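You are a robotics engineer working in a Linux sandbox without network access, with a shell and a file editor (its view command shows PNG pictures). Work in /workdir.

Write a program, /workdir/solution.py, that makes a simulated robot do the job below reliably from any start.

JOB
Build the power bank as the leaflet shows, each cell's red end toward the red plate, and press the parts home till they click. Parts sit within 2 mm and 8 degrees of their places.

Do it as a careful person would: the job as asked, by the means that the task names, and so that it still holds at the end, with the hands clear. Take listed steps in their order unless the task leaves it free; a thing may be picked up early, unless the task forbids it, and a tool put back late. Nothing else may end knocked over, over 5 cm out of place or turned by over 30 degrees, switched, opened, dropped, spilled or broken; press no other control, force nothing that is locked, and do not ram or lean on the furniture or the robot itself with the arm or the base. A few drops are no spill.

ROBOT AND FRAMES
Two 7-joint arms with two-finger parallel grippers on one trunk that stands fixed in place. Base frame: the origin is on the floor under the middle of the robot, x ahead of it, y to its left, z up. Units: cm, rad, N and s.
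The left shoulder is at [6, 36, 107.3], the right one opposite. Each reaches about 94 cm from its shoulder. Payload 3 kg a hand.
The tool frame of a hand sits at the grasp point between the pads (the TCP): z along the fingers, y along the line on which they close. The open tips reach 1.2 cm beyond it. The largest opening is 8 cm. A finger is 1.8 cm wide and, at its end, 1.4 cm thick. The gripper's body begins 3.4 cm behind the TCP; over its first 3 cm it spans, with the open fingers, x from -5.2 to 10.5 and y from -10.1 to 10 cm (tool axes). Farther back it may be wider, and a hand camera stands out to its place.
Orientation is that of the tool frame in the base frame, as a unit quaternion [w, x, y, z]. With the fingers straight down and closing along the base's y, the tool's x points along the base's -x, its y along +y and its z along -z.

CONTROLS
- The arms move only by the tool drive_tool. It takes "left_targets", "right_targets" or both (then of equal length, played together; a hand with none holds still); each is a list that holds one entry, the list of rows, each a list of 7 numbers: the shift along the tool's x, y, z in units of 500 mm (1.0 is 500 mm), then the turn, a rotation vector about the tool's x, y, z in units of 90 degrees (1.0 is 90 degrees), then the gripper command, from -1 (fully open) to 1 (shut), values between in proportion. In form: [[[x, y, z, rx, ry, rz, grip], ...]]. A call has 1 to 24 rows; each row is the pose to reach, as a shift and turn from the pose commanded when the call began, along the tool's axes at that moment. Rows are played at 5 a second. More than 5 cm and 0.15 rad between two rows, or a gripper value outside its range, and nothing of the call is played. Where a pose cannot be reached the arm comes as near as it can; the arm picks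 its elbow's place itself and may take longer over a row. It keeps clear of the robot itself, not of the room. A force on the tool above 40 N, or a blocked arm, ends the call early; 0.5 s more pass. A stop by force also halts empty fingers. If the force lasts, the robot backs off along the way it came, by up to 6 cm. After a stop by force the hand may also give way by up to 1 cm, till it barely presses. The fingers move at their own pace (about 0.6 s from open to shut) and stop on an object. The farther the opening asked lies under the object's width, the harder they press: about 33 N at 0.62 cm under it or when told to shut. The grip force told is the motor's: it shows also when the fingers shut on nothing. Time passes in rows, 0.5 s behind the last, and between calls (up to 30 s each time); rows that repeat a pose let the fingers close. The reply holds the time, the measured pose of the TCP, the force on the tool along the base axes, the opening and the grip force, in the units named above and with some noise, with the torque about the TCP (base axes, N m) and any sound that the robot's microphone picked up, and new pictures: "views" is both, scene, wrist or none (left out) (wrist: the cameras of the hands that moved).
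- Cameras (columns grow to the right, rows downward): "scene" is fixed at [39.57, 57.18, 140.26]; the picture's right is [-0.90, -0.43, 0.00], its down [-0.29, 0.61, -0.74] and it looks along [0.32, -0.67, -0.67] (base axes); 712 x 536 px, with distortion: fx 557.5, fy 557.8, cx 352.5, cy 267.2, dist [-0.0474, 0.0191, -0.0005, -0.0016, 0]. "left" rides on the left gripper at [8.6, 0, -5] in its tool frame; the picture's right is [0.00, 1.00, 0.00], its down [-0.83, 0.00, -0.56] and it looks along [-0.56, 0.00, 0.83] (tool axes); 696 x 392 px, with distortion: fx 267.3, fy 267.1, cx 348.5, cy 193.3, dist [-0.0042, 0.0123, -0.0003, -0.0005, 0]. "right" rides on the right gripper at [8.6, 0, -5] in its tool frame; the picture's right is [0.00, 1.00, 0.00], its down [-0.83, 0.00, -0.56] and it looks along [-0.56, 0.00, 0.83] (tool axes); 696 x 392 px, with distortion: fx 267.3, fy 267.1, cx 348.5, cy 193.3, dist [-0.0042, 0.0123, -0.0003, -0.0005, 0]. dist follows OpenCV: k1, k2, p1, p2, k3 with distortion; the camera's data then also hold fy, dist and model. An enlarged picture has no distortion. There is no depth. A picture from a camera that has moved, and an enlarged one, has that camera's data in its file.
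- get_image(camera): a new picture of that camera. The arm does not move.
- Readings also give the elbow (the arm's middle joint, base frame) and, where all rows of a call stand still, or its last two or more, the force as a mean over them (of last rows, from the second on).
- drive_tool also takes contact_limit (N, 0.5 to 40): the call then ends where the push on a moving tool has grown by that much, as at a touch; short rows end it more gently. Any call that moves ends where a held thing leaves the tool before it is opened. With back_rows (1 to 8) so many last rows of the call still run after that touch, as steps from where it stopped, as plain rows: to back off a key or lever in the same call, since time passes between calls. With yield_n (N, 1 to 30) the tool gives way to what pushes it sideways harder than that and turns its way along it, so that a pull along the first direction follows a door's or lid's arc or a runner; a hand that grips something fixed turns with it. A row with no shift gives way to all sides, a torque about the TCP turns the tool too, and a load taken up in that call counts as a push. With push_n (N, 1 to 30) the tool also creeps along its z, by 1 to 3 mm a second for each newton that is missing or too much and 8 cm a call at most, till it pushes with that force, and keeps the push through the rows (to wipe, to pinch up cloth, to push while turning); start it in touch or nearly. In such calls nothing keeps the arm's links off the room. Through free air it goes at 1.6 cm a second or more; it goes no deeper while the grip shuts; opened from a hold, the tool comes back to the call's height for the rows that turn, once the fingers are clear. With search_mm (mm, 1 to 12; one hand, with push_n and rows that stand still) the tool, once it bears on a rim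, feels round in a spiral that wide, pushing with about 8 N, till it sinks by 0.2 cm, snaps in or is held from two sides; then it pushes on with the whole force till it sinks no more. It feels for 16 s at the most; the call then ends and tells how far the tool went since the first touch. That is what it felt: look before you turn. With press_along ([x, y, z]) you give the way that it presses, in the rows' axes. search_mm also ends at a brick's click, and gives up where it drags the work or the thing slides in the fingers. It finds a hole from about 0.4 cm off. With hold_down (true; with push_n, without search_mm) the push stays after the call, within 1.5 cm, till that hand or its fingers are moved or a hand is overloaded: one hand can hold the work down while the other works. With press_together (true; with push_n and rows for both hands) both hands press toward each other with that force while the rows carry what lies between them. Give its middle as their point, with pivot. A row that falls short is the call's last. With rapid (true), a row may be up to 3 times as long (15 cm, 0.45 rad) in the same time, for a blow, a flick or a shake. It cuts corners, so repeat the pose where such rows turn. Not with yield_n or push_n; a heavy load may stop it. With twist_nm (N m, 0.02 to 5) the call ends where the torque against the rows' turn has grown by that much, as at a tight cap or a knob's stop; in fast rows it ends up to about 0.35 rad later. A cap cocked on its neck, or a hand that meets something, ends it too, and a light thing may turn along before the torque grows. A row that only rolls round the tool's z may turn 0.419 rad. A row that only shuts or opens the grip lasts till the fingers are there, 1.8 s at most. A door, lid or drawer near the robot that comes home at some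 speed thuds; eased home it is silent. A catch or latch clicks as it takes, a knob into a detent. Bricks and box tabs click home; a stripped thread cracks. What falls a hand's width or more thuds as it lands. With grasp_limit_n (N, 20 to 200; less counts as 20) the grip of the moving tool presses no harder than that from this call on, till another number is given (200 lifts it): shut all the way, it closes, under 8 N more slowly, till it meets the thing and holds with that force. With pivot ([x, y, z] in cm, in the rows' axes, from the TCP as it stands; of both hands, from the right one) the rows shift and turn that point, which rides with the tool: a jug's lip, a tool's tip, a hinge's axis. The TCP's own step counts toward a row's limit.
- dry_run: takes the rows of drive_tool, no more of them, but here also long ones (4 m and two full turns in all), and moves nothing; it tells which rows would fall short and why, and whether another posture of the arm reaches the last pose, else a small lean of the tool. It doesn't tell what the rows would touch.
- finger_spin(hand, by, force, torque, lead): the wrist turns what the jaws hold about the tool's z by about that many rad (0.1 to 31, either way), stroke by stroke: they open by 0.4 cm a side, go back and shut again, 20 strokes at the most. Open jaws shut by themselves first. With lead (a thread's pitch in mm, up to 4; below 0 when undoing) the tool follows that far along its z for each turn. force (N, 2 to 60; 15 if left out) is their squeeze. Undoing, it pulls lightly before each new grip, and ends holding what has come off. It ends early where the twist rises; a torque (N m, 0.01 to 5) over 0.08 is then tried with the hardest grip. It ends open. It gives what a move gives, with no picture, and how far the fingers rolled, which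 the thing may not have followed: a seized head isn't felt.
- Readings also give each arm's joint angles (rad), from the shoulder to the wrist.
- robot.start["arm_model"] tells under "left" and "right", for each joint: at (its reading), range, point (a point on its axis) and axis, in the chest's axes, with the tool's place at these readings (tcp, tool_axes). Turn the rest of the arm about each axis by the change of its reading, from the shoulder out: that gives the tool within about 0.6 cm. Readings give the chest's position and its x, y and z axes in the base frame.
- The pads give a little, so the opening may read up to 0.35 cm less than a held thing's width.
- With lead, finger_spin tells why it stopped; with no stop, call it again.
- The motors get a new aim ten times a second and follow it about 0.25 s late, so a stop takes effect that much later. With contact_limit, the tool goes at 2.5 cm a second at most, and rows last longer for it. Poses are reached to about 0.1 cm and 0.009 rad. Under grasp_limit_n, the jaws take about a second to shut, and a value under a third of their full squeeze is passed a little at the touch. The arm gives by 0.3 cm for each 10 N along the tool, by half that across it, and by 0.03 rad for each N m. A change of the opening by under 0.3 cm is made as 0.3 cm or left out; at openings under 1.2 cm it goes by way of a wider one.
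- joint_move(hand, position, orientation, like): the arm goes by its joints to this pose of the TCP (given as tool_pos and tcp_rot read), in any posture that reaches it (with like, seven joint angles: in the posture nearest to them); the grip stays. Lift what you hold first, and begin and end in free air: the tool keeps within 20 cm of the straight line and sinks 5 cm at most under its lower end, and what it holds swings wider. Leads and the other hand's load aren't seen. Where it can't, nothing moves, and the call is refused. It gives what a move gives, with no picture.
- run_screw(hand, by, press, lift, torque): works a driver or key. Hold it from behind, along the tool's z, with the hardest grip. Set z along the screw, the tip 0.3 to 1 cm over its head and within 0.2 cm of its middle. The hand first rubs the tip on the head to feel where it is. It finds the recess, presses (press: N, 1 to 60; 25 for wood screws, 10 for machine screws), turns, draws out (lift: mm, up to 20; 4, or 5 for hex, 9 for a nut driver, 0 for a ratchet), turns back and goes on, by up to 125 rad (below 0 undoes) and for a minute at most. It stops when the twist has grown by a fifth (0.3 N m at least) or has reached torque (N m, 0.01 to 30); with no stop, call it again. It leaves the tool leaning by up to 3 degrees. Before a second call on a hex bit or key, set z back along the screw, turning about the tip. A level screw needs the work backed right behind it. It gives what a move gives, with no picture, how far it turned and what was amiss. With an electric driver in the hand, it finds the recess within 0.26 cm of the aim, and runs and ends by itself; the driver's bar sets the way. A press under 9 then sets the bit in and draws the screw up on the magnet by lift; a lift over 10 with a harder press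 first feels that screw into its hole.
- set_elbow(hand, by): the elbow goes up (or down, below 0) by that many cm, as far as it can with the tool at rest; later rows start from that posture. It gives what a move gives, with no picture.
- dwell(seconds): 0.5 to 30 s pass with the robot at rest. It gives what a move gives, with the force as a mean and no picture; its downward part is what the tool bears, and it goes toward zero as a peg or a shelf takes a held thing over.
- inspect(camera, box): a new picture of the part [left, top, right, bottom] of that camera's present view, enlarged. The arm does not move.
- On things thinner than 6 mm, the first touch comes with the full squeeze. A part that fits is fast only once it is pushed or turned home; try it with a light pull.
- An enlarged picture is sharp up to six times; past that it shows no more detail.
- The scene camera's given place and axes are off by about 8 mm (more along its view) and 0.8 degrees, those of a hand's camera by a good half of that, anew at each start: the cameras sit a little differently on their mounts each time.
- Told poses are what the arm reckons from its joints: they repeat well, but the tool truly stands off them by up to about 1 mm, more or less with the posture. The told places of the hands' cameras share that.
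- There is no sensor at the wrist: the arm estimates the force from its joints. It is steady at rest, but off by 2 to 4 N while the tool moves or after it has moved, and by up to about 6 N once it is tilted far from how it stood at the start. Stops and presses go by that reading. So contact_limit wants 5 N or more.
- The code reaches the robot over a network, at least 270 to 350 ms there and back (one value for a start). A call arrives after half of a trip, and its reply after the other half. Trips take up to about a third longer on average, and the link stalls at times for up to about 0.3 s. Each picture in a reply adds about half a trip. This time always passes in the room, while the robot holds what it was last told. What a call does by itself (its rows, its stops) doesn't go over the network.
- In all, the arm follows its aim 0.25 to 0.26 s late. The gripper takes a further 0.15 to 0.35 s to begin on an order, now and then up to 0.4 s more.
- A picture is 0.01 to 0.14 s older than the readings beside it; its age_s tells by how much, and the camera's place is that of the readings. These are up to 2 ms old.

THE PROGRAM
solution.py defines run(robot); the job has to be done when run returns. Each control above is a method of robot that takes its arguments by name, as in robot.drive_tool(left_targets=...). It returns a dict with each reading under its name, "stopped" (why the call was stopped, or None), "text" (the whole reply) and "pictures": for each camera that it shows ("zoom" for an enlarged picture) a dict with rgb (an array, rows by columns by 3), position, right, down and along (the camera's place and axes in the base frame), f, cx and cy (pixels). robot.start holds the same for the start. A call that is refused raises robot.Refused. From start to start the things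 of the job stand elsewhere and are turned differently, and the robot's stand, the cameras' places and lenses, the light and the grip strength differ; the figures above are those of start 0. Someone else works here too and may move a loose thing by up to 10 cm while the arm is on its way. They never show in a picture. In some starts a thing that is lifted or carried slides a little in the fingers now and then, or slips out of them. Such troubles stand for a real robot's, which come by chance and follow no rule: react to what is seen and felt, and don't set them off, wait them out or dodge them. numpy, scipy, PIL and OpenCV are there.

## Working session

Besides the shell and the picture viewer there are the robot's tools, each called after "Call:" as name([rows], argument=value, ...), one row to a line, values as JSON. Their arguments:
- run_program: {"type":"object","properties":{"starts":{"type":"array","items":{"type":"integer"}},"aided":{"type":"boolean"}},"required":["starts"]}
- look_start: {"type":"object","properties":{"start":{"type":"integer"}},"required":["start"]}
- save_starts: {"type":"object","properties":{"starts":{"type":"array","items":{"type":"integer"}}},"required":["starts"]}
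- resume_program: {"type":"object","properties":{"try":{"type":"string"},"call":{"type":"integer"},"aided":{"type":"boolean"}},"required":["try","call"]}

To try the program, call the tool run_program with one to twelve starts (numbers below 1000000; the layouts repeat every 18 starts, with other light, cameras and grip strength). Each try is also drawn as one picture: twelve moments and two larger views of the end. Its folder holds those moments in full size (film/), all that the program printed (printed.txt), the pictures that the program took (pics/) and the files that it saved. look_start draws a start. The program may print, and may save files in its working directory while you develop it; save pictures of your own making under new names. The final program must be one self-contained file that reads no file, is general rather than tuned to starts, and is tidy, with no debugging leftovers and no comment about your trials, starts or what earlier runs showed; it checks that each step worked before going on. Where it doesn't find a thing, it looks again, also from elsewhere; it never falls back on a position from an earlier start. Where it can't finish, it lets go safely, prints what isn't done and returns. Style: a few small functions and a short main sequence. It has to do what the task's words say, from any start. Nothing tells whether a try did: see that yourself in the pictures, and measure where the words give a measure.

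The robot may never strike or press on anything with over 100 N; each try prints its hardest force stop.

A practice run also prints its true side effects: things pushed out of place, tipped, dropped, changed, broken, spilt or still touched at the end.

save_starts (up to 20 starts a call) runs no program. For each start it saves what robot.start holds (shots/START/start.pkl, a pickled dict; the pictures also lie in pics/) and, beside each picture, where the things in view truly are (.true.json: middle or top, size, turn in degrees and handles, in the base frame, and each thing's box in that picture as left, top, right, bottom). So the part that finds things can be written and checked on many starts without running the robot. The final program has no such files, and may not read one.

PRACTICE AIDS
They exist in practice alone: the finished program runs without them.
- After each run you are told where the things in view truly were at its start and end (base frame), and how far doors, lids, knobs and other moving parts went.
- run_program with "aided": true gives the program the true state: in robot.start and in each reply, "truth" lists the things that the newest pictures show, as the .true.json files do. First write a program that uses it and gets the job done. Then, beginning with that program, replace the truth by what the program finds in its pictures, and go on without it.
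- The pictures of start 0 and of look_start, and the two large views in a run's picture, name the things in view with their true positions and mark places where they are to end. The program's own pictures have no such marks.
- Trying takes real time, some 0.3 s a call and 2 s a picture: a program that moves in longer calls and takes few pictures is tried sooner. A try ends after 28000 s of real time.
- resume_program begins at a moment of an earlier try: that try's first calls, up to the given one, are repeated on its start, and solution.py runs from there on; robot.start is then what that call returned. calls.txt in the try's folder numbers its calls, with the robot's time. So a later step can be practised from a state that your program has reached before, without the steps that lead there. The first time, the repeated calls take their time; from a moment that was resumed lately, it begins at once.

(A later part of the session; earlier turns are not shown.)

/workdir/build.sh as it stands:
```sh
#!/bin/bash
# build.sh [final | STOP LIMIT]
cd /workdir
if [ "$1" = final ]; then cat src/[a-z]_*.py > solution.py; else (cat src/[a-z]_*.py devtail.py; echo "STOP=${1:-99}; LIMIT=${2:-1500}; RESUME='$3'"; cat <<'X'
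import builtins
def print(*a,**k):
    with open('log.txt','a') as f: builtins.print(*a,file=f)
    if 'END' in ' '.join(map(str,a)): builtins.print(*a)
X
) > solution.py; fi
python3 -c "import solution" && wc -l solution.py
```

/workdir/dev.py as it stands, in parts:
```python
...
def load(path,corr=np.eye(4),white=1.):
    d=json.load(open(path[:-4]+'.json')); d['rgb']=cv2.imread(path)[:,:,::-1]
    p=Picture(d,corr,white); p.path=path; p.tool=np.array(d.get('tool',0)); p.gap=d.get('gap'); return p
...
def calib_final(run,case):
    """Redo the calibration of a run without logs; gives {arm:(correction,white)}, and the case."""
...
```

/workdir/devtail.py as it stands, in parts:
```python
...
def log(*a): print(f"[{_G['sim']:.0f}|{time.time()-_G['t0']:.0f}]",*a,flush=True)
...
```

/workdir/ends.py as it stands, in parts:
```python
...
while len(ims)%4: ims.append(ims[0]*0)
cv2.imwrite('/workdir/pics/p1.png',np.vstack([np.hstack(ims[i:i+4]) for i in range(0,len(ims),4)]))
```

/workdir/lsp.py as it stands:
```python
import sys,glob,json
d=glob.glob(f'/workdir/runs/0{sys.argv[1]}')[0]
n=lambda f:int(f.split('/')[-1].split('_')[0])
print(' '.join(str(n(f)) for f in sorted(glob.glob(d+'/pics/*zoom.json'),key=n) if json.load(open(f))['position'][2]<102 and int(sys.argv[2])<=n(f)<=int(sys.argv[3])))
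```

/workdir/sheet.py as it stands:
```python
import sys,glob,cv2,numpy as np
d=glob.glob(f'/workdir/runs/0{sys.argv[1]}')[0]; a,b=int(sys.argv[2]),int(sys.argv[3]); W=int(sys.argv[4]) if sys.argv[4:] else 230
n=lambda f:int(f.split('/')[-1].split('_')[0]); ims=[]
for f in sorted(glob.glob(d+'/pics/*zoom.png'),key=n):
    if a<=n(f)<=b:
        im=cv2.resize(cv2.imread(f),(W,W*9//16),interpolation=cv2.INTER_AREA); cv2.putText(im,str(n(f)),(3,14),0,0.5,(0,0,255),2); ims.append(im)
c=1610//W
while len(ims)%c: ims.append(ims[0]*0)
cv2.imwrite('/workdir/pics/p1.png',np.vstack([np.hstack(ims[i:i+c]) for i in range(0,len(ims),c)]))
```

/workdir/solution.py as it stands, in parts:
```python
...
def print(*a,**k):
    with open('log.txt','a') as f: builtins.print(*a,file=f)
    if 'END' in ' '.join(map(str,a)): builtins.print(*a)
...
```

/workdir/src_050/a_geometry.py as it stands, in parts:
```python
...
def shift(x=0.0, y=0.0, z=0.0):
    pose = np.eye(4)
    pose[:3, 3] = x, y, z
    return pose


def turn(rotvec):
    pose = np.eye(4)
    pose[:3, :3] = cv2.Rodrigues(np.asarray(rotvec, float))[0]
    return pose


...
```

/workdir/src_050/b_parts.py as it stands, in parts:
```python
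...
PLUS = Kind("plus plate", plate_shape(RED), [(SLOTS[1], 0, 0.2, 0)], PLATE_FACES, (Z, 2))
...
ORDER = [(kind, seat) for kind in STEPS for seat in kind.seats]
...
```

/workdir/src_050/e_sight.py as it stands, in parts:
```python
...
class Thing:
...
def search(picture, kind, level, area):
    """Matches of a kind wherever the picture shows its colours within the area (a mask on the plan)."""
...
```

```bash
cd /workdir; mkdir -p craft && cat > t_craft.py <<'E'
from dev import *
import pickle
cal,case=calib_final('050_start197',shift(68.5,.3,73.8)@turn(np.radians(-79)*Z))
ground,leaflet,level,bare=pickle.load(open('far.pkl','rb'))
class P(pickle.Pickler):
    def persistent_id(s,o): return o.name if isinstance(o,Kind) else 'Thing' if o is Thing else None
d=dict(robot=None,level=level,surveys=1,case=case,fitted=ORDER[:8],candidates={},racked=[Thing(PLUS,np.eye(4))],tried=[],bare=bare,mats=bare*False,ground=ground,leaflet=leaflet,arms=[dict(correction=cal[n][0],white=cal[n][1]) for n in('left','right')])
P(open('craft/b585.pkl','wb')).dump((d,0))
E
python3 t_craft.py && ./build.sh 9 900 /workdir/craft/b585.pkl
```

```text
right 0.7746180305529778 [68.303  0.266 73.85 ] [1.013 1.052 0.935] 152.02246
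left 0.6997147376889375 [68.349  0.576 73.861] [0.992 1.055 0.953] 193.76074
1798 solution.py
```

Call:
resume_program(try="050_start197", call=585)

```text
start 197: the program ran to its end; ended at 1408 s after 64 calls; force stops 0; side effects: none; picture: runs/054_start197/film.png
truly, at the start (base frame, cm): power bank case middle [68.5, 0.3, 73.8], turned -79.0 degrees; minus plate middle [76.5, 23.6, 74.7], turned -83.0 degrees; plus plate middle [77.0, 19.4, 74.7], turned -83.0 degrees; minus plate middle [77.5, 15.3, 74.7], turned -83.0 degrees; cell cradle middle [59.3, 3.1, 73.9], turned -84.0 degrees; lithium cell middle [49.5, 5.1, 74.3], turned 37.0 degrees; lithium cell middle [66.5, 35.3, 74.3], turned 76.0 degrees; cell cradle middle [79.3, 8.1, 73.9], turned 148.0 degrees; lithium cell middle [57.1, 29.5, 74.3], turned -48.0 degrees; lithium cell middle [85.2, 30.1, 74.3], turned 142.0 degrees; control board middle [70.0, -17.9, 75.0], turned -86.0 degrees; cell clamp middle [80.3, -2.1, 74.0], turned 14.0 degrees; cell clamp middle [75.8, -6.4, 74.0], turned 7.0 degrees; charge meter middle [54.4, -0.3, 74.0], turned 102.0 degrees; switch block middle [68.6, 5.5, 74.1], turned -8.0 degrees; power bank lid middle [55.5, -14.4, 74.3], turned -93.0 degrees
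truly, at the end (base frame, cm): power bank case middle [68.7, 0.1, 73.8], turned -79.0 degrees; minus plate middle [69.7, -4.9, 74.5], turned -79.0 degrees; plus plate middle [68.3, 1.9, 74.5], turned -79.0 degrees; minus plate middle [67.0, 8.6, 74.5], turned -79.0 degrees; cell cradle middle [67.7, 5.2, 74.1], turned -79.0 degrees; lithium cell middle [68.7, 5.4, 74.7], turned -78.0 degrees; lithium cell middle [67.9, -1.7, 74.7], turned 101.0 degrees; cell cradle middle [69.1, -1.5, 74.1], turned 101.0 degrees; lithium cell middle [66.6, 5.0, 74.7], turned -79.0 degrees; lithium cell middle [70.1, -1.3, 74.7], turned 101.0 degrees; control board middle [70.0, -17.9, 75.0], turned -86.0 degrees; cell clamp middle [80.3, -2.1, 74.0], turned 14.0 degrees; cell clamp middle [75.8, -6.4, 74.0], turned 7.0 degrees; charge meter middle [54.4, -0.3, 74.0], turned 102.0 degrees; switch block middle [49.9, 27.7, 74.2], turned -65.0 degrees; power bank lid middle [55.5, -14.4, 74.3], turned -93.0 degrees
[1407|124] END fitted 9 MB 408
```

```bash
cd /workdir && grep -v "track\|feel press\|SURVEY\|unwind" runs/054_start197/log.txt | cut -c1-175 | sed 's/  */ /g' | head -40
```

```text
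[0|2] PART cell 8 call 587
Trying again: no cell was found
[1300|34] PART cell 8 call 610
[1326|51] examine(0.70) up=[-0. 0. 1.] cell p[5, 6] s=0.79 dw=[ 0.08 -0.01 0.03] r=[0. 0.1 0.3] 
[1326|52] plan cell at [91.08 20.19 74.37] left cost=12.4 w=6.5 g=[0. 0.82 1.07] pitch=[37. 7.] drop=1.0 goal=[69.92 -1.36 74.72] up=0.87 (0.4s)
[1339|58] pick cell p[7] s=0.89 dw=[ 0.29 -0.1 0.09] r=[-0. -0.1 0.2] 
[1344|61] feel <genexpr> #621 from [-0.03 -0.01 1.77] end [ 0.05 0. -0. ] r=[ 0. -0.1 0.2] F=[-1.5 -1.3 1.2] gap=7.08
[1355|71] held cell p[8] s=0.91 dw=[-0.01 -0.04 -0.02] r=[-0.1 -0. -0.1] 
[1363|79] held cell p[9] s=0.91 dw=[0.01 0.02 0.01] r=[ 0. -0.3 -0.1] 
[1370|85] feel lower #631 from [-0.02 -0.03 1. ] end [ 0.08 0.06 -0.05] r=[0.1 0.1 0.1] F=[-1.1 -1.5 0.3] gap=6.38
[1398|113] press #644 F=[8.8, 13.8, 19.9, 23.1, -0.5] moved [-0.04 -0.01 0. ]
[1407|124] seated cell p[10, 11] s=0.91 dw=[-0.01 0.03 0.01] r=[-0.9 0.1 0. ] 
[1407|124] PART clamp 9 call 649
[1407|124] dev stop
[1407|124] END fitted 9 MB 408
```

```bash
cd /workdir && ./build.sh final && awk 'length>120' solution.py; cp -r src src_055; cp solution.py final_055.py; diff final_050.py final_055.py | head -70
```

```text
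1665 solution.py
1046,1047c1046,1047
< def awkwardness(arm, tools):
<     """The cost of working at each of these poses just above the table."""
---
> def awkwardness(arm, tools, swing):
>     """The cost of gripping what lies at each of these poses near the table; swing shifts the range of the pitch."""
1049,1050c1049,1051
<     steep = (-0.62 < pitch) & (pitch < 0.76) & (abs(sideways) < 0.35) & (down < 0)
<     return np.where(steep, arm.strain(tools) + 3 * pitch ** 2 + 0.5 * abs(pitch) + 10 * abs(sideways), np.inf)
---
>     steep = (-0.62 < pitch - swing) & (pitch - swing < 0.76) & (abs(sideways) < 0.35) & (down < 0)
>     cost = arm.strain(tools @ shift(z=-1)) + 3 * pitch ** 2 + 0.5 * abs(pitch) + 10 * abs(sideways)
>     return np.where(steep, cost, np.inf)
1077c1078
< def plan_move(arms, thing, goals, obstacles, most_drop):
---
> def plan_move(arms, thing, goals, obstacles, most_drop, swing=0.0):
1082c1083
<         costs = awkwardness(arm, thing.pose @ np.array([pose for _, _, pose in ways]))
---
>         costs = awkwardness(arm, thing.pose @ np.array([pose for _, _, pose in ways]), swing)
1085,1086c1086,1088
<             total = costs[number] + ways[number][0].cost + goal_costs + awkwardness(arm, goals @ ways[number][2])
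<             pitches = np.round(goals[:, 2] @ ways[number][2][:, 0], 1)
---
>             faces, _, pose = ways[number]
>             total = costs[number] + faces.cost + goal_costs + awkwardness(arm, goals @ pose, -swing)
>             pitches = np.round(goals[:, 2] @ pose[:, 0], 1)
1131a1134,1140
> def tippings(kind, top):
>     """Goals for standing a flat part on its rim, leaning so far that it tips over onto the middle of a narrow top."""
>     leaning = [turn(14 * PI / 24 * X) @ turn(k * PI / 2 * Z) for k in range(4)]
>     poses = [shift(*(Y + Z) * (abs(pose[2, :3]) @ kind.size) / 2) @ pose for pose in leaning]
>     return [(10 * np.sin(yaw) ** 2, top @ turn(yaw * Z) @ pose) for yaw in spread(2 * PI, 0.2) for pose in poses]
> 
> 
1562a1572,1580
> def turn_over(bench, thing):
>     """Turns a flat part over on top of the lid: its faces look alike, but it does not click in upside down."""
>     top = bench.case.pose @ LID.seats[0] @ shift(z=LID.size[2] / 2)
>     if move := plan_move(bench.arms, thing, tippings(thing.kind, top), bench.obstacles(thing), 0.8, swing=0.11):
>         pick(bench, move)
>         lay_down(bench, move, shift(z=move.drop + 0.05) @ move.goal)
>         release(move)
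> 
> 
1613a1632,1633
>         if may_stay and thing.flat and attempt % 4 == 3 and not bench.clicked():
>             turn_over(bench, thing)
```

Call:
run_program(starts=[198,199,200,201,202,203,204,205])

```text
start 198: the program ran to its end; ended at 2192 s after 862 calls; force stops 0; side effects: none; picture: runs/055_start198/film.png
truly, at the start (base frame, cm): power bank case middle [68.9, -12.4, 75.1], turned -95.0 degrees; minus plate middle [79.3, 13.7, 76.1], turned -96.0 degrees; plus plate middle [78.9, 9.6, 76.1], turned -96.0 degrees; minus plate middle [78.4, 5.4, 76.1], turned -96.0 degrees; cell cradle middle [80.3, -15.5, 75.3], turned 29.0 degrees; lithium cell middle [60.9, 25.6, 75.7], turned -127.0 degrees; lithium cell middle [53.8, 2.7, 75.7], turned 166.0 degrees; cell cradle middle [60.3, -14.8, 75.3], turned -79.0 degrees; lithium cell middle [88.8, 11.8, 75.7], turned 21.0 degrees; lithium cell middle [62.3, -2.2, 75.7], turned 29.0 degrees; control board middle [68.5, -27.6, 76.4], turned -98.0 degrees; cell clamp middle [85.8, -5.2, 75.3], turned 86.0 degrees; cell clamp middle [79.5, -3.6, 75.3], turned -156.0 degrees; charge meter middle [84.3, -33.5, 75.6], turned -8.0 degrees; switch block middle [82.4, -37.1, 75.6], turned -114.0 degrees; power bank lid middle [50.6, -21.0, 75.7], turned -108.0 degrees
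truly, at the end (base frame, cm): power bank case middle [69.4, -12.6, 75.1], turned -92.0 degrees; minus plate middle [69.3, -17.6, 75.9], turned -92.0 degrees; plus plate middle [69.5, -10.8, 75.9], turned -92.0 degrees; minus plate middle [69.7, -3.9, 75.9], turned -92.0 degrees; cell cradle middle [69.4, -14.2, 75.5], turned 88.0 degrees; lithium cell middle [68.5, -7.3, 76.0], turned -92.0 degrees; lithium cell middle [68.2, -14.2, 76.0], turned 88.0 degrees; cell cradle middle [69.6, -7.3, 75.5], turned -91.0 degrees; lithium cell middle [70.4, -14.2, 76.0], turned 88.0 degrees; lithium cell middle [70.6, -7.4, 76.0], turned -91.0 degrees; control board middle [69.2, -19.8, 75.5], turned -92.0 degrees; cell clamp middle [69.4, -14.2, 76.6], turned 88.0 degrees; cell clamp middle [69.6, -7.4, 76.6], turned -91.0 degrees; charge meter middle [69.8, -19.1, 76.2], turned 90.0 degrees; switch block middle [67.9, -19.0, 76.2], turned 88.0 degrees; power bank lid middle [69.4, -12.6, 76.5], turned -91.0 degrees
The power bank is built.

start 199: the program ran to its end; ended at 2037 s after 809 calls; force stops 0; side effects: none; picture: runs/055_start199/film.png
truly, at the start (base frame, cm): power bank case middle [69.6, -3.8, 74.6], turned -92.0 degrees; minus plate middle [79.2, 20.3, 75.5], turned -96.0 degrees; plus plate middle [78.8, 16.2, 75.5], turned -96.0 degrees; minus plate middle [78.3, 12.0, 75.5], turned -96.0 degrees; cell cradle middle [60.8, -0.3, 74.7], turned -16.0 degrees; lithium cell middle [77.1, 0.7, 75.1], turned -78.0 degrees; lithium cell middle [80.7, 32.5, 75.1], turned -105.0 degrees; cell cradle middle [53.5, -0.7, 74.7], turned 177.0 degrees; lithium cell middle [56.3, 29.4, 75.1], turned 18.0 degrees; lithium cell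 middle [65.3, 28.8, 75.1], turned -99.0 degrees; control board middle [61.9, -19.0, 75.8], turned -93.0 degrees; cell clamp middle [84.9, 8.6, 74.7], turned 179.0 degrees; cell clamp middle [79.4, -10.9, 74.7], turned 14.0 degrees; charge meter middle [51.2, 6.5, 74.8], turned -176.0 degrees; switch block middle [62.0, -6.2, 74.7], turned 85.0 degrees; power bank lid middle [49.4, -17.8, 75.1], turned 89.0 degrees
truly, at the end (base frame, cm): power bank case middle [69.2, -3.8, 74.6], turned -92.0 degrees; minus plate middle [69.1, -8.8, 75.3], turned -92.0 degrees; plus plate middle [69.3, -2.0, 75.3], turned -92.0 degrees; minus plate middle [69.5, 4.9, 75.3], turned -92.0 degrees; cell cradle middle [69.4, 1.5, 74.9], turned -92.0 degrees; lithium cell middle [70.5, 1.4, 75.4], turned -92.0 degrees; lithium cell middle [70.3, -5.5, 75.4], turned 88.0 degrees; cell cradle middle [69.2, -5.4, 74.9], turned -92.0 degrees; lithium cell middle [68.3, 1.5, 75.4], turned -92.0 degrees; lithium cell middle [68.1, -5.4, 75.4], turned 88.0 degrees; control board middle [69.0, -11.0, 74.9], turned -93.0 degrees; cell clamp middle [69.2, -5.4, 76.0], turned 89.0 degrees; cell clamp middle [69.4, 1.5, 76.0], turned 88.0 degrees; charge meter middle [69.6, -10.3, 75.6], turned 86.0 degrees; switch block middle [67.7, -10.2, 75.6], turned -97.0 degrees; power bank lid middle [69.2, -3.8, 75.9], turned -92.0 degrees
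Trying again: the cell is not where it was
The power bank is built.

start 200: the program ran to its end; ended at 1859 s after 741 calls; force stops 0; side effects: none; picture: runs/055_start200/film.png
truly, at the start (base frame, cm): power bank case middle [59.7, -0.3, 73.9], turned 103.0 degrees; minus plate middle [68.5, 24.0, 74.8], turned -84.0 degrees; plus plate middle [68.9, 19.8, 74.8], turned -84.0 degrees; minus plate middle [69.3, 15.7, 74.8], turned -84.0 degrees; cell cradle middle [77.4, -3.0, 74.0], turned -75.0 degrees; lithium cell middle [49.3, 33.1, 74.4], turned 72.0 degrees; lithium cell middle [61.2, 31.9, 74.4], turned -41.0 degrees; cell cradle middle [51.5, 1.8, 74.0], turned 6.0 degrees; lithium cell middle [60.7, 24.6, 74.8], turned -25.0 degrees; lithium cell middle [47.9, 9.0, 74.6], turned 63.0 degrees; control board middle [60.1, -18.9, 75.1], turned -83.0 degrees; cell clamp middle [77.2, 7.6, 74.1], turned 21.0 degrees; cell clamp middle [70.4, -0.5, 74.1], turned -147.0 degrees; charge meter middle [67.5, -6.1, 74.1], turned 13.0 degrees; switch block middle [79.0, -23.6, 74.0], turned -165.0 degrees; power bank lid middle [49.4, -13.9, 74.4], turned -75.0 degrees
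truly, at the end (base frame, cm): power bank case middle [59.8, -0.4, 73.9], turned 102.0 degrees; minus plate middle [58.8, 4.5, 74.6], turned -78.0 degrees; plus plate middle [60.2, -2.2, 74.6], turned 102.0 degrees; minus plate middle [61.6, -8.9, 74.6], turned 102.0 degrees; cell cradle middle [59.5, 1.2, 74.2], turned -78.0 degrees; lithium cell middle [61.9, -5.3, 74.7], turned 102.0 degrees; lithium cell middle [59.9, -5.8, 74.8], turned 102.0 degrees; cell cradle middle [60.9, -5.5, 74.2], turned 102.0 degrees; lithium cell middle [60.5, 1.4, 74.8], turned -78.0 degrees; lithium cell middle [58.4, 0.9, 74.8], turned -79.0 degrees; control board middle [58.4, 6.7, 74.2], turned 102.0 degrees; cell clamp middle [60.9, -5.5, 75.3], turned -78.0 degrees; cell clamp middle [59.5, 1.2, 75.3], turned -82.0 degrees; charge meter middle [57.9, 5.8, 75.0], turned 103.0 degrees; switch block middle [59.8, 6.2, 75.0], turned 106.0 degrees; power bank lid middle [59.8, -0.4, 75.2], turned 102.0 degrees
Trying again: the cell is not where it was
The power bank is built.

start 201: the program ran to its end; ended at 2003 s after 804 calls; force stops 0; side effects: none; picture: runs/055_start201/film.png
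truly, at the start (base frame, cm): power bank case middle [55.4, 0.8, 74.1], turned -109.0 degrees; minus plate middle [64.7, 26.4, 75.1], turned -95.0 degrees; plus plate middle [64.4, 22.2, 75.1], turned -95.0 degrees; minus plate middle [64.0, 18.0, 75.1], turned -95.0 degrees; cell cradle middle [77.8, 27.2, 74.3], turned 158.0 degrees; lithium cell middle [42.6, 29.8, 75.1], turned 100.0 degrees; lithium cell middle [48.1, 14.6, 74.9], turned 75.0 degrees; cell cradle middle [45.4, 5.7, 74.3], turned 45.0 degrees; lithium cell middle [63.8, 33.5, 74.7], turned 25.0 degrees; lithium cell middle [68.0, 7.2, 74.7], turned 86.0 degrees; control board middle [48.1, -15.1, 75.4], turned -95.0 degrees; cell clamp middle [57.3, 35.8, 74.3], turned -6.0 degrees; cell clamp middle [64.6, -4.1, 74.3], turned -74.0 degrees; charge meter middle [63.7, -17.3, 74.8], turned 8.0 degrees; switch block middle [60.6, -23.6, 74.6], turned 178.0 degrees; power bank lid middle [39.4, -11.1, 74.7], turned -91.0 degrees
truly, at the end (base frame, cm): power bank case middle [55.5, 0.9, 74.1], turned -110.0 degrees; minus plate middle [53.8, -3.9, 74.9], turned -110.0 degrees; plus plate middle [56.1, 2.6, 74.9], turned -110.0 degrees; minus plate middle [58.4, 9.1, 74.9], turned -110.0 degrees; cell cradle middle [57.2, 5.8, 74.5], turned 70.0 degrees; lithium cell middle [55.9, -1.0, 75.0], turned 70.0 degrees; cell cradle middle [54.9, -0.6, 74.5], turned 70.0 degrees; lithium cell middle [58.2, 5.5, 75.0], turned -110.0 degrees; lithium cell middle [54.0, -0.2, 75.0], turned 71.0 degrees; cell clamp middle [57.2, 5.8, 75.6], turned -110.0 degrees; cell clamp middle [54.9, -0.6, 75.6], turned -110.0 degrees; charge meter middle [53.8, -5.4, 75.2], turned -109.0 degrees; power bank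 lid middle [55.5, 0.9, 75.5], turned -109.0 degrees; meter window middle [54.0, -5.4, 76.4], turned 72.0 degrees; button cap middle [51.9, -4.7, 76.5], turned -83.0 degrees; cell board middle [53.9, 23.1, 74.2], turned -95.0 degrees
The power bank is built.

start 202: the program ran to its end; ended at 1253 s after 594 calls; force stops 1, the hardest at 40 N; side effects: pb cell0 on the floor; picture: runs/055_start202/film.png
truly, at the start (base frame, cm): power bank case middle [56.2, 4.3, 74.8], turned 3.0 degrees; minus plate middle [57.3, 22.3, 75.8], turned -86.0 degrees; plus plate middle [57.7, 18.1, 75.8], turned -86.0 degrees; minus plate middle [58.0, 13.9, 75.8], turned -86.0 degrees; cell cradle middle [52.7, -7.2, 75.0], turned -114.0 degrees; lithium cell middle [31.3, 20.1, 75.6], turned 43.0 degrees; lithium cell middle [54.8, 32.5, 75.3], turned 94.0 degrees; cell cradle middle [43.7, -12.4, 75.0], turned -61.0 degrees; lithium cell middle [36.5, 12.6, 75.7], turned 3.0 degrees; lithium cell middle [52.0, 23.4, 75.7], turned -73.0 degrees; control board middle [48.4, -21.3, 76.1], turned -83.0 degrees; cell clamp middle [39.9, -5.1, 75.0], turned -24.0 degrees; cell clamp middle [59.6, -6.5, 75.0], turned 43.0 degrees; charge meter middle [64.6, -7.1, 75.1], turned 97.0 degrees; switch block middle [43.4, 3.7, 74.9], turned 84.0 degrees; power bank lid middle [36.8, -19.3, 75.3], turned -83.0 degrees
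truly, at the end (base frame, cm): power bank case middle [56.4, 3.7, 74.8], turned 2.0 degrees; minus plate middle [47.8, 3.4, 75.6], turned -178.0 degrees; plus plate middle [54.6, 3.6, 75.6], turned -178.0 degrees; minus plate middle [61.4, 3.9, 75.6], turned 2.0 degrees; cell cradle middle [51.2, 3.5, 75.2], turned -178.0 degrees; lithium cell middle [51.2, 2.4, 75.7], turned 2.0 degrees; cell cradle middle [58.0, 3.7, 75.2], turned -178.0 degrees; lithium cell middle [58.1, 2.6, 75.7], turned -178.0 degrees; lithium cell middle [51.2, 4.6, 75.7], turned 2.0 degrees; control board middle [48.4, -21.3, 76.1], turned -83.0 degrees; cell clamp middle [39.9, -5.1, 75.0], turned -24.0 degrees; cell clamp middle [59.6, -6.5, 75.0], turned 43.0 degrees; charge meter middle [64.6, -7.1, 75.1], turned 97.0 degrees; switch block middle [43.4, 3.7, 74.9], turned 84.0 degrees; power bank lid middle [36.8, -19.3, 75.3], turned -83.0 degrees; meter window middle [61.0, -18.9, 75.7], turned -83.0 degrees
Trying again: the minus plate has slipped
Trying again: no cell was found
Trying again: no cell was found
Trying again: no cell was found
Trying again: no cell was found
Trying again: no cell was found
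Trying again: no cell was found
Trying again: no cell was found
Trying again: no cell was found
Not done; still to be fitted: 1 x cell, 2 x clamp, 1 x board, 1 x switch, 1 x meter, 1 x lid, 1 x button, 1 x window.

start 203: the program ran to its end; ended at 1767 s after 709 calls; force stops 0; side effects: none; picture: runs/055_start203/film.png
truly, at the start (base frame, cm): power bank case middle [62.3, 3.0, 73.6], turned -86.0 degrees; minus plate middle [68.0, 26.9, 74.5], turned -87.0 degrees; plus plate middle [68.2, 22.7, 74.5], turned -87.0 degrees; minus plate middle [68.5, 18.5, 74.5], turned -87.0 degrees; cell cradle middle [52.3, 3.4, 73.7], turned -35.0 degrees; lithium cell middle [72.6, 11.9, 74.1], turned 49.0 degrees; lithium cell middle [55.1, 17.2, 74.5], turned -32.0 degrees; cell cradle middle [54.7, -6.2, 73.7], turned -32.0 degrees; lithium cell middle [66.2, 37.1, 74.1], turned -53.0 degrees; lithium cell middle [48.4, 28.0, 74.5], turned 109.0 degrees; control board middle [60.5, -14.2, 74.8], turned -83.0 degrees; cell clamp middle [75.2, -4.7, 73.7], turned 105.0 degrees; cell clamp middle [69.7, 3.4, 73.7], turned 49.0 degrees; charge meter middle [59.9, -8.5, 73.8], turned 78.0 degrees; switch block middle [76.1, 3.1, 73.7], turned -79.0 degrees; power bank lid middle [46.4, -16.0, 74.1], turned -87.0 degrees
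truly, at the end (base frame, cm): power bank case middle [62.4, 2.8, 73.6], turned -85.0 degrees; minus plate middle [62.8, -2.2, 74.3], turned -86.0 degrees; plus plate middle [62.3, 4.6, 74.3], turned -85.0 degrees; minus plate middle [61.7, 11.5, 74.3], turned -85.0 degrees; cell cradle middle [62.5, 1.2, 73.9], turned -86.0 degrees; lithium cell middle [60.9, 8.0, 74.4], turned -85.0 degrees; lithium cell middle [63.6, 1.4, 74.4], turned 95.0 degrees; cell cradle middle [62.0, 8.1, 73.9], turned -85.0 degrees; lithium cell middle [61.5, 1.2, 74.4], turned 94.0 degrees; lithium cell middle [63.0, 8.2, 74.4], turned -85.0 degrees; control board middle [63.1, -4.4, 73.9], turned -85.0 degrees; cell clamp middle [62.6, 1.2, 75.0], turned 94.0 degrees; cell clamp middle [62.0, 8.0, 75.0], turned 96.0 degrees; charge meter middle [63.6, -3.6, 74.7], turned 95.0 degrees; switch block middle [61.7, -3.8, 74.7], turned 92.0 degrees; power bank lid middle [62.4, 2.8, 74.9], turned -85.0 degrees
The power bank is built.

start 204: the program ran to its end; ended at 1728 s after 712 calls; force stops 0; side effects: none; picture: runs/055_start204/film.png
truly, at the start (base frame, cm): power bank case middle [58.9, 1.7, 74.6], turned -89.0 degrees; minus plate middle [67.7, 26.1, 75.6], turned -86.0 degrees; plus plate middle [68.0, 21.9, 75.6], turned -86.0 degrees; minus plate middle [68.2, 17.7, 75.6], turned -86.0 degrees; cell cradle middle [46.6, 6.0, 74.8], turned -90.0 degrees; lithium cell middle [44.5, 26.2, 75.5], turned 96.0 degrees; lithium cell middle [57.1, 36.7, 75.1], turned -15.0 degrees; cell cradle middle [70.2, 8.5, 74.8], turned 167.0 degrees; lithium cell middle [67.6, 36.8, 75.1], turned 6.0 degrees; lithium cell middle [53.6, 30.8, 75.1],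 turned -31.0 degrees; control board middle [57.9, -14.3, 75.9], turned -88.0 degrees; cell clamp middle [71.3, -2.0, 74.8], turned 96.0 degrees; cell clamp middle [66.9, 2.8, 74.8], turned -90.0 degrees; charge meter middle [71.2, -3.8, 75.3], turned -83.0 degrees; switch block middle [52.6, 6.4, 74.7], turned 6.0 degrees; power bank lid middle [46.3, -12.7, 75.1], turned -80.0 degrees
truly, at the end (base frame, cm): power bank case middle [58.9, 1.7, 74.6], turned -89.0 degrees; minus plate middle [58.9, -3.4, 75.4], turned -89.0 degrees; plus plate middle [58.9, 3.5, 75.4], turned -89.0 degrees; minus plate middle [58.8, 10.3, 75.4], turned -89.0 degrees; lithium cell middle [57.9, 0.1, 75.5], turned 91.0 degrees; cell cradle middle [58.8, 6.9, 75.0], turned 91.0 degrees; lithium cell middle [60.0, 0.0, 75.5], turned 91.0 degrees; lithium cell middle [57.7, 6.9, 75.5], turned -89.0 degrees; cell clamp middle [58.9, 0.0, 76.1], turned 91.0 degrees; cell clamp middle [58.8, 6.9, 76.1], turned -88.0 degrees; charge meter middle [59.6, -4.9, 75.7], turned -90.0 degrees; switch block middle [57.7, -4.9, 75.7], turned 95.0 degrees; power bank lid middle [58.9, 1.7, 76.0], turned -89.0 degrees; meter window middle [59.6, -4.8, 76.9], turned -89.0 degrees; button cap middle [57.4, -4.9, 77.0], turned -56.0 degrees
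The power bank is built.

start 205: the program ran to its end; ended at 1770 s after 717 calls; force stops 0; side effects: none; picture: runs/055_start205/film.png
truly, at the start (base frame, cm): power bank case middle [60.5, -6.1, 74.3], turned -95.0 degrees; minus plate middle [67.5, 18.1, 75.3], turned -92.0 degrees; plus plate middle [67.4, 13.9, 75.3], turned -92.0 degrees; minus plate middle [67.3, 9.8, 75.3], turned -92.0 degrees; cell cradle middle [51.2, -1.4, 74.4], turned 83.0 degrees; lithium cell middle [63.9, 24.6, 74.8], turned -150.0 degrees; lithium cell middle [70.4, 1.1, 74.8], turned 147.0 degrees; cell cradle middle [67.5, -6.5, 74.4], turned -110.0 degrees; lithium cell middle [56.5, 25.5, 74.8], turned 4.0 degrees; lithium cell middle [47.6, 14.8, 75.2], turned 153.0 degrees; control board middle [55.5, -23.1, 75.6], turned -100.0 degrees; cell clamp middle [74.0, -9.0, 74.5], turned 95.0 degrees; cell clamp middle [74.5, -15.8, 74.5], turned 158.0 degrees; charge meter middle [56.5, -1.1, 74.6], turned -91.0 degrees; switch block middle [58.2, -30.5, 74.8], turned -29.0 degrees; power bank lid middle [45.2, -14.7, 74.8], turned -82.0 degrees
truly, at the end (base frame, cm): power bank case middle [60.9, -6.6, 74.3], turned -95.0 degrees; minus plate middle [60.5, -11.6, 75.1], turned -95.0 degrees; plus plate middle [61.1, -4.8, 75.1], turned -95.0 degrees; minus plate middle [61.7, 2.1, 75.1], turned -95.0 degrees; cell cradle middle [61.4, -1.4, 74.6], turned 85.0 degrees; lithium cell middle [60.3, -1.2, 75.2], turned -94.0 degrees; lithium cell middle [62.5, -1.4, 75.2], turned -94.0 degrees; cell cradle middle [60.8, -8.2, 74.6], turned -95.0 degrees; lithium cell middle [59.8, -8.0, 75.2], turned 85.0 degrees; lithium cell middle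 [61.9, -8.2, 75.2], turned 85.0 degrees; control board middle [60.3, -13.7, 74.7], turned -95.0 degrees; cell clamp middle [61.4, -1.4, 75.7], turned 88.0 degrees; cell clamp middle [60.8, -8.2, 75.7], turned -96.0 degrees; charge meter middle [61.0, -13.1, 75.4], turned 84.0 degrees; switch block middle [59.1, -12.9, 75.4], turned -95.0 degrees; power bank lid middle [60.9, -6.6, 75.6], turned -95.0 degrees
The power bank is built.
```

```bash
cd /workdir; ls runs/055_start202/film; python3 lsp.py 55_start202 60 420
```

```text
00_0s.png
01_43s.png
02_80s.png
03_149s.png
04_212s.png
05_294s.png
06_413s.png
07_578s.png
08_753s.png
09_934s.png
10_1094s.png
11_1253s.png
78 80 83 91 94 115 118 120 123 126 135 138 159 161 165 168 170 178 216 218 220 228 231 249 251 253 255 258 260 262 264 267 274 277 293 296 298 300 302 310 313 328 330 332 334 336 345 348 367 369 371 374 377 384 387 402 404 406 409 412 419
```

View /workdir/runs/055_start202/film.png

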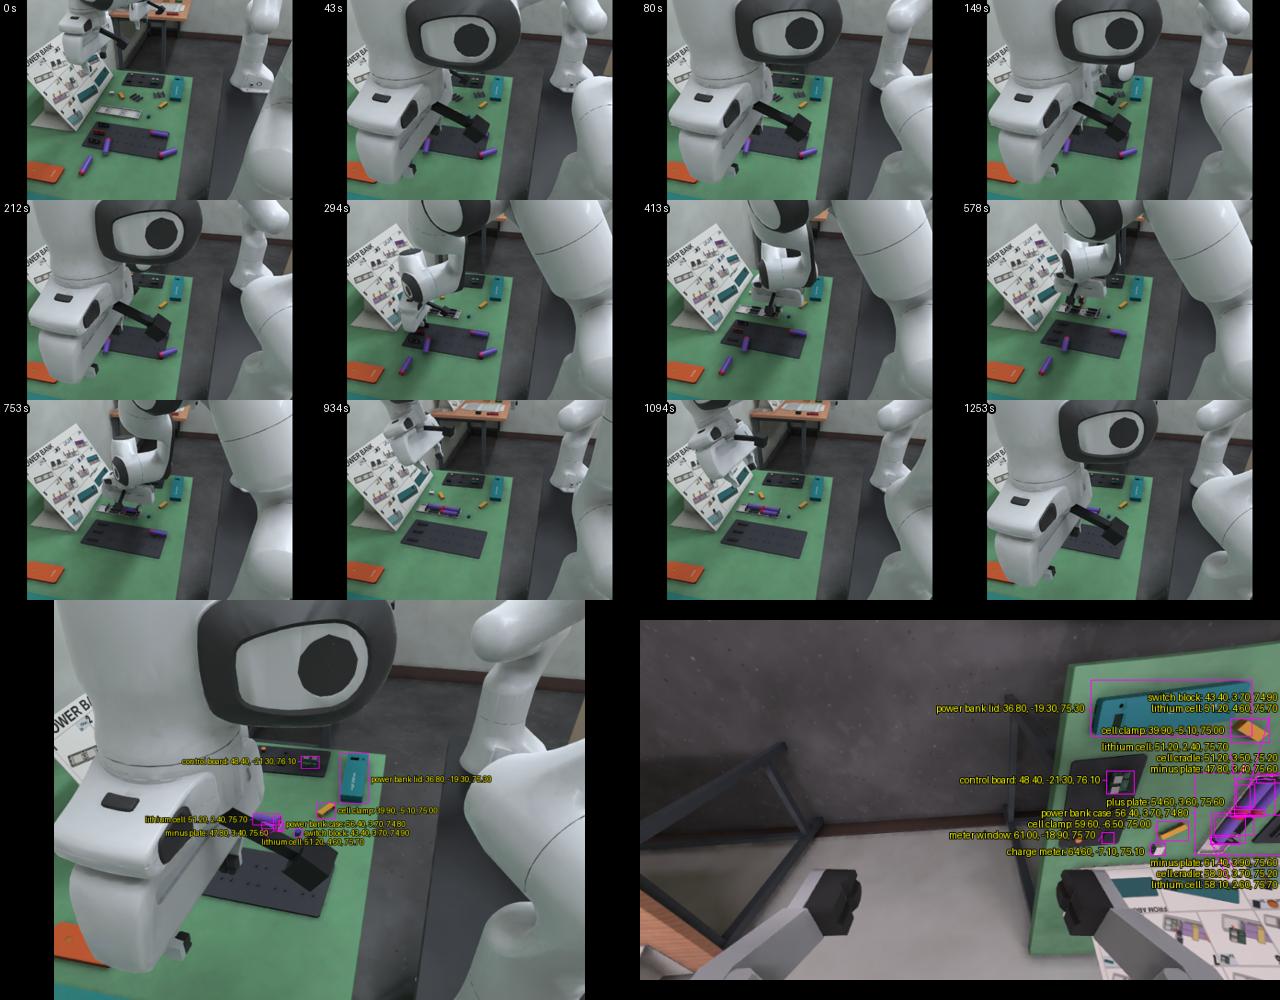

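```bash
cd /workdir && python3 - <<'E'
import cv2,numpy as np,glob
ims=[]
for f in sorted(glob.glob('runs/055_start202/film/*'))[:8]:
    im=cv2.imread(f); h,w=im.shape[:2]; s=w/266; x,y=int(141*s),int(150*s); im=cv2.resize(im[y-50:y+50,x-70:x+70],(392,280),interpolation=cv2.INTER_CUBIC); cv2.putText(im,f.split('/')[-1],(3,20),0,0.6,(0,0,255),2); ims.append(im)
cv2.imwrite('pics/p1.png',np.vstack([np.hstack(ims[k:k+4]) for k in (0,4)]))
E
for d in runs/*; do s=${d##*start}; if [ $((s%18)) = 4 ] && [ -f $d/log.txt ]; then echo $d; grep "plan cell at \[3[0-3]" $d/log.txt | cut -c1-150; fi; done; awk '$1>=176 && $1<=300 && $4!="inspect" {printf "%s:%s%s ", $1,int($2),($4=="joint_move"?"J":"")}' runs/055_start202/calls.txt
```

```text
runs/013_start40
runs/015_start40
runs/020_start94
[689|1746]   plan cell at [31.27 20.06 74.6 ] left cost=7.7 w=6.5 g=[ 0.   -0.75  1.29] pitch=[29.  0.] drop=0.8 goal=[50.75  5.02 74.68] up=0.87 (5.0
runs/028_start130
runs/029_start130
[552|640]   plan cell at [31.31 20.08 75.92] left cost=7.7 w=6.5 g=[ 0.   -0.75  1.29] pitch=[30.  0.] drop=0.8 goal=[51.07  2.88 75.97] up=0.87 (3.7s
runs/030_start148
[610|694]   plan cell at [31.26 20.15 75.25] left cost=7.8 w=6.5 g=[ 0.   -0.75  1.29] pitch=[30.  0.] drop=0.8 goal=[51.06  5.15 75.3 ] up=0.87 (3.1s
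runs/037_start166
[578|648]   plan cell at [31.4  20.07 74.61] left cost=7.7 w=6.5 g=[ 0.   -0.75  1.29] pitch=[30.  0.] drop=0.8 goal=[51.06  2.96 74.76] up=0.87 (2.4s
runs/044_start166
[645|154]   plan cell at [31.38 20.08 74.62] left cost=7.9 w=6.5 g=[ 0.   -0.67  1.16] pitch=[30.  0.] drop=0.9 goal=[51.2   3.05 74.77] up=0.87 (2.3s
runs/048_start184
[816|827]   plan cell at [31.37 20.07 75.81] left cost=10.4 w=6.5 g=[-0.   -0.75  1.29] pitch=[-30.  -0.] drop=0.9 goal=[57.84  5.38 75.88] up=0.87 (6
```

View /workdir/pics/p1.png

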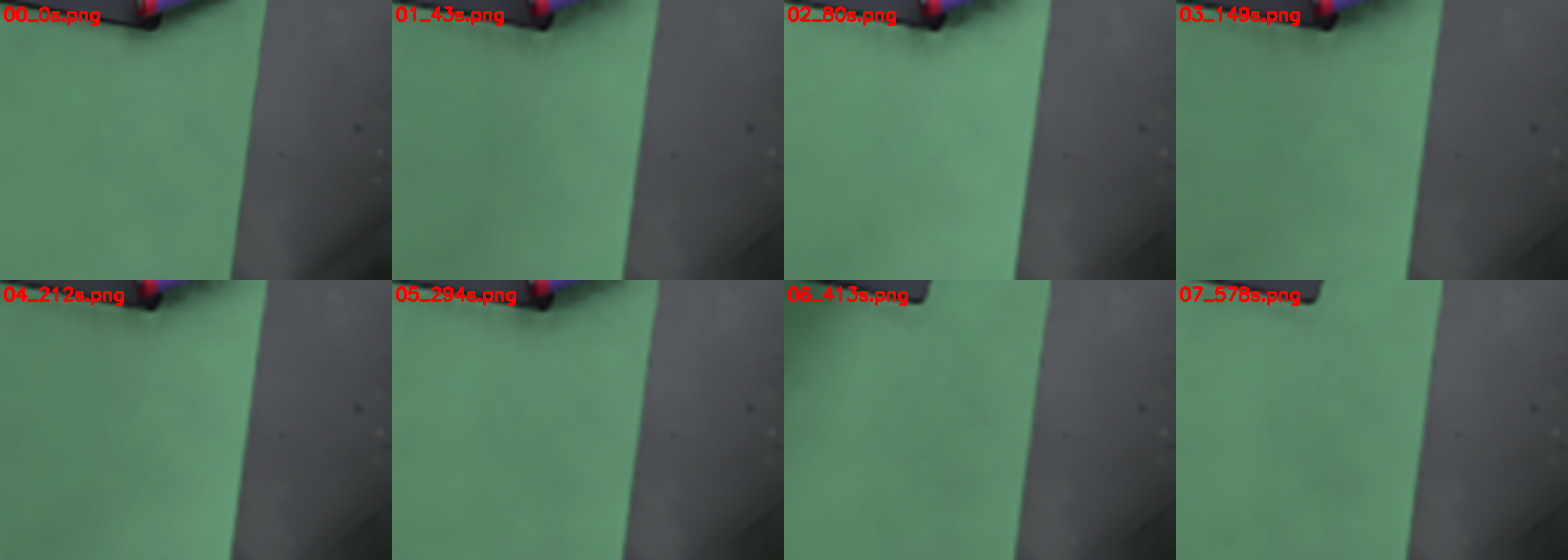

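```bash
cd /workdir && python3 sheet.py 55_start202 159 264 200 && python3 - <<'E'
import cv2,numpy as np,glob
ims=[]
for f in sorted(glob.glob('runs/055_start202/film/*'))[5:9]:
    im=cv2.imread(f); im=cv2.resize(im[260:500,110:430],(400,300),interpolation=cv2.INTER_CUBIC); cv2.putText(im,f.split('/')[-1],(3,20),0,0.6,(0,0,255),2); ims.append(im)
cv2.imwrite('pics/p1.png',np.vstack([np.hstack(ims),(255*(cv2.imread('pics/p1.png')/255.)**.7).astype(np.uint8)]))
E
```

```text
(no output)
```

View /workdir/pics/p1.png

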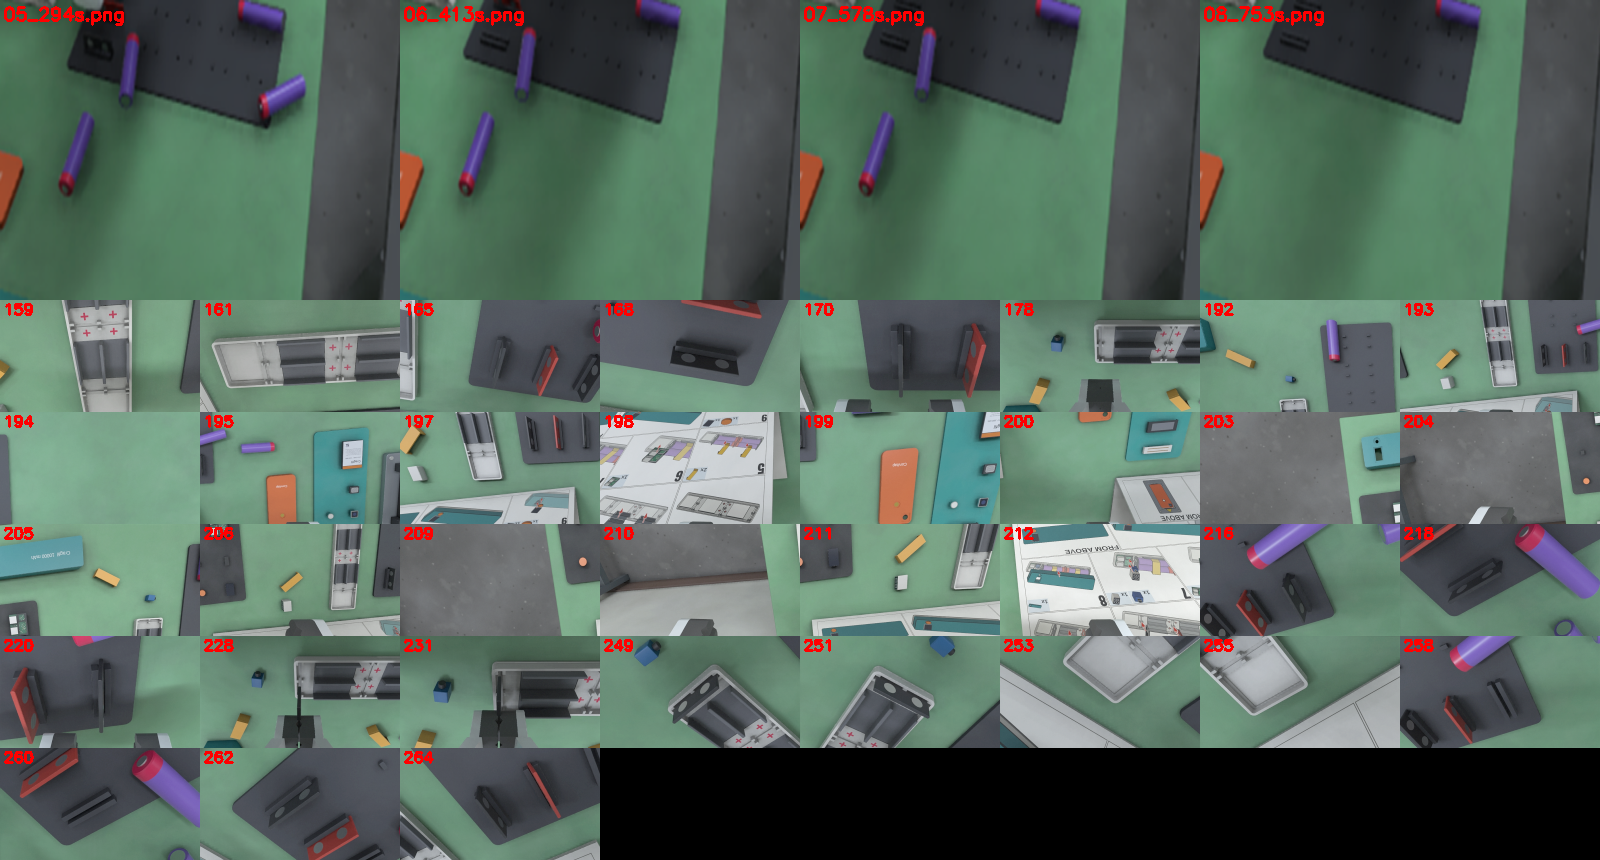

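```bash
cd /workdir; cat > t_gap.py <<'E'
import glob,re,collections,numpy as np
G=collections.defaultdict(list); E=[]
for f in sorted(glob.glob('runs/0[2-5]*/log.txt')):
    if int(f[5:8])<28: continue
    k=None
    for l in open(f):
        if m:=re.search(r'plan (.*?) at .* w=(\S+)',l): k=m[1],float(m[2])
        if 'feel lower' in l: G[k].append(float(l.split('gap=')[1]))
        if 'feel press_home' in l: E.append(float(l.split('gap=')[1]))
for k,v in sorted(G.items()): print(k,len(v),(np.percentile(v,[0,2,50,98,100])-k[1]).round(2))
print('empty',np.percentile(E,[0,50,99,100]))
E
python3 t_gap.py; awk '$1>=150 && $1<=176 {printf "%s:%s%s ", $1,int($2),substr($4,1,1)}' runs/055_start202/calls.txt
```

```text
('board', 3.3) 50 [-0.15 -0.15 -0.11 -0.1  -0.1 ]
('button', 1.2) 64 [-0.21 -0.19 -0.14 -0.12 -0.12]
('cell', 1.84) 7 [-0.17 -0.17 -0.14 -0.13 -0.13]
('cell', 6.5) 170 [-0.14 -0.14 -0.12 -0.09 -0.08]
('clamp', 1.4) 20 [-0.15 -0.15 -0.11 -0.07 -0.07]
('clamp', 4.46) 79 [-0.11 -0.09 -0.06 -0.04 -0.04]
('cradle', 0.28) 99 [-0.13 -0.13 -0.09 -0.06 -0.06]
('cradle', 4.0) 2 [-0.12 -0.12 -0.12 -0.12 -0.12]
('cradle', 4.46) 1 [-0.12 -0.12 -0.12 -0.12 -0.12]
('lid', 5.0) 44 [-0.09 -0.08 -0.06 -0.03 -0.03]
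('meter', 1.3) 44 [-0.15 -0.14 -0.11 -0.05 -0.05]
('meter', 1.6) 8 [-0.09 -0.09 -0.08 -0.08 -0.08]
('meter', 2.2) 41 [-0.13 -0.12 -0.09 -0.07 -0.07]
('minus plate', 0.24) 109 [-0.14 -0.14 -0.11 -0.08 -0.07]
('minus plate', 4.26) 6 [-0.05 -0.05 -0.04 -0.04 -0.04]
('plus plate', 0.24) 63 [-0.14 -0.14 -0.12 -0.07 -0.07]
('switch', 1.0) 94 [-0.14 -0.14 -0.1  -0.07 -0.06]
('switch', 1.61) 8 [-0.13 -0.13 -0.13 -0.1  -0.1 ]
('window', 1.6) 62 [-0.14 -0.14 -0.12 -0.1  -0.09]
('window', 2.5) 40 [-0.12 -0.11 -0.11 -0.1  -0.1 ]
empty [0.   0.   0.   0.15]
150:313d 151:318d 152:320d 153:322d 154:324d 155:325d 156:327d 157:330d 158:330i 159:331i 160:331i 161:332i 162:335d 163:335i 164:336i 165:336i 166:337i 167:340d 168:344d 169:344i 170:344i 171:345i 172:345i 173:349d 174:349i 175:349i 176:350i 
```

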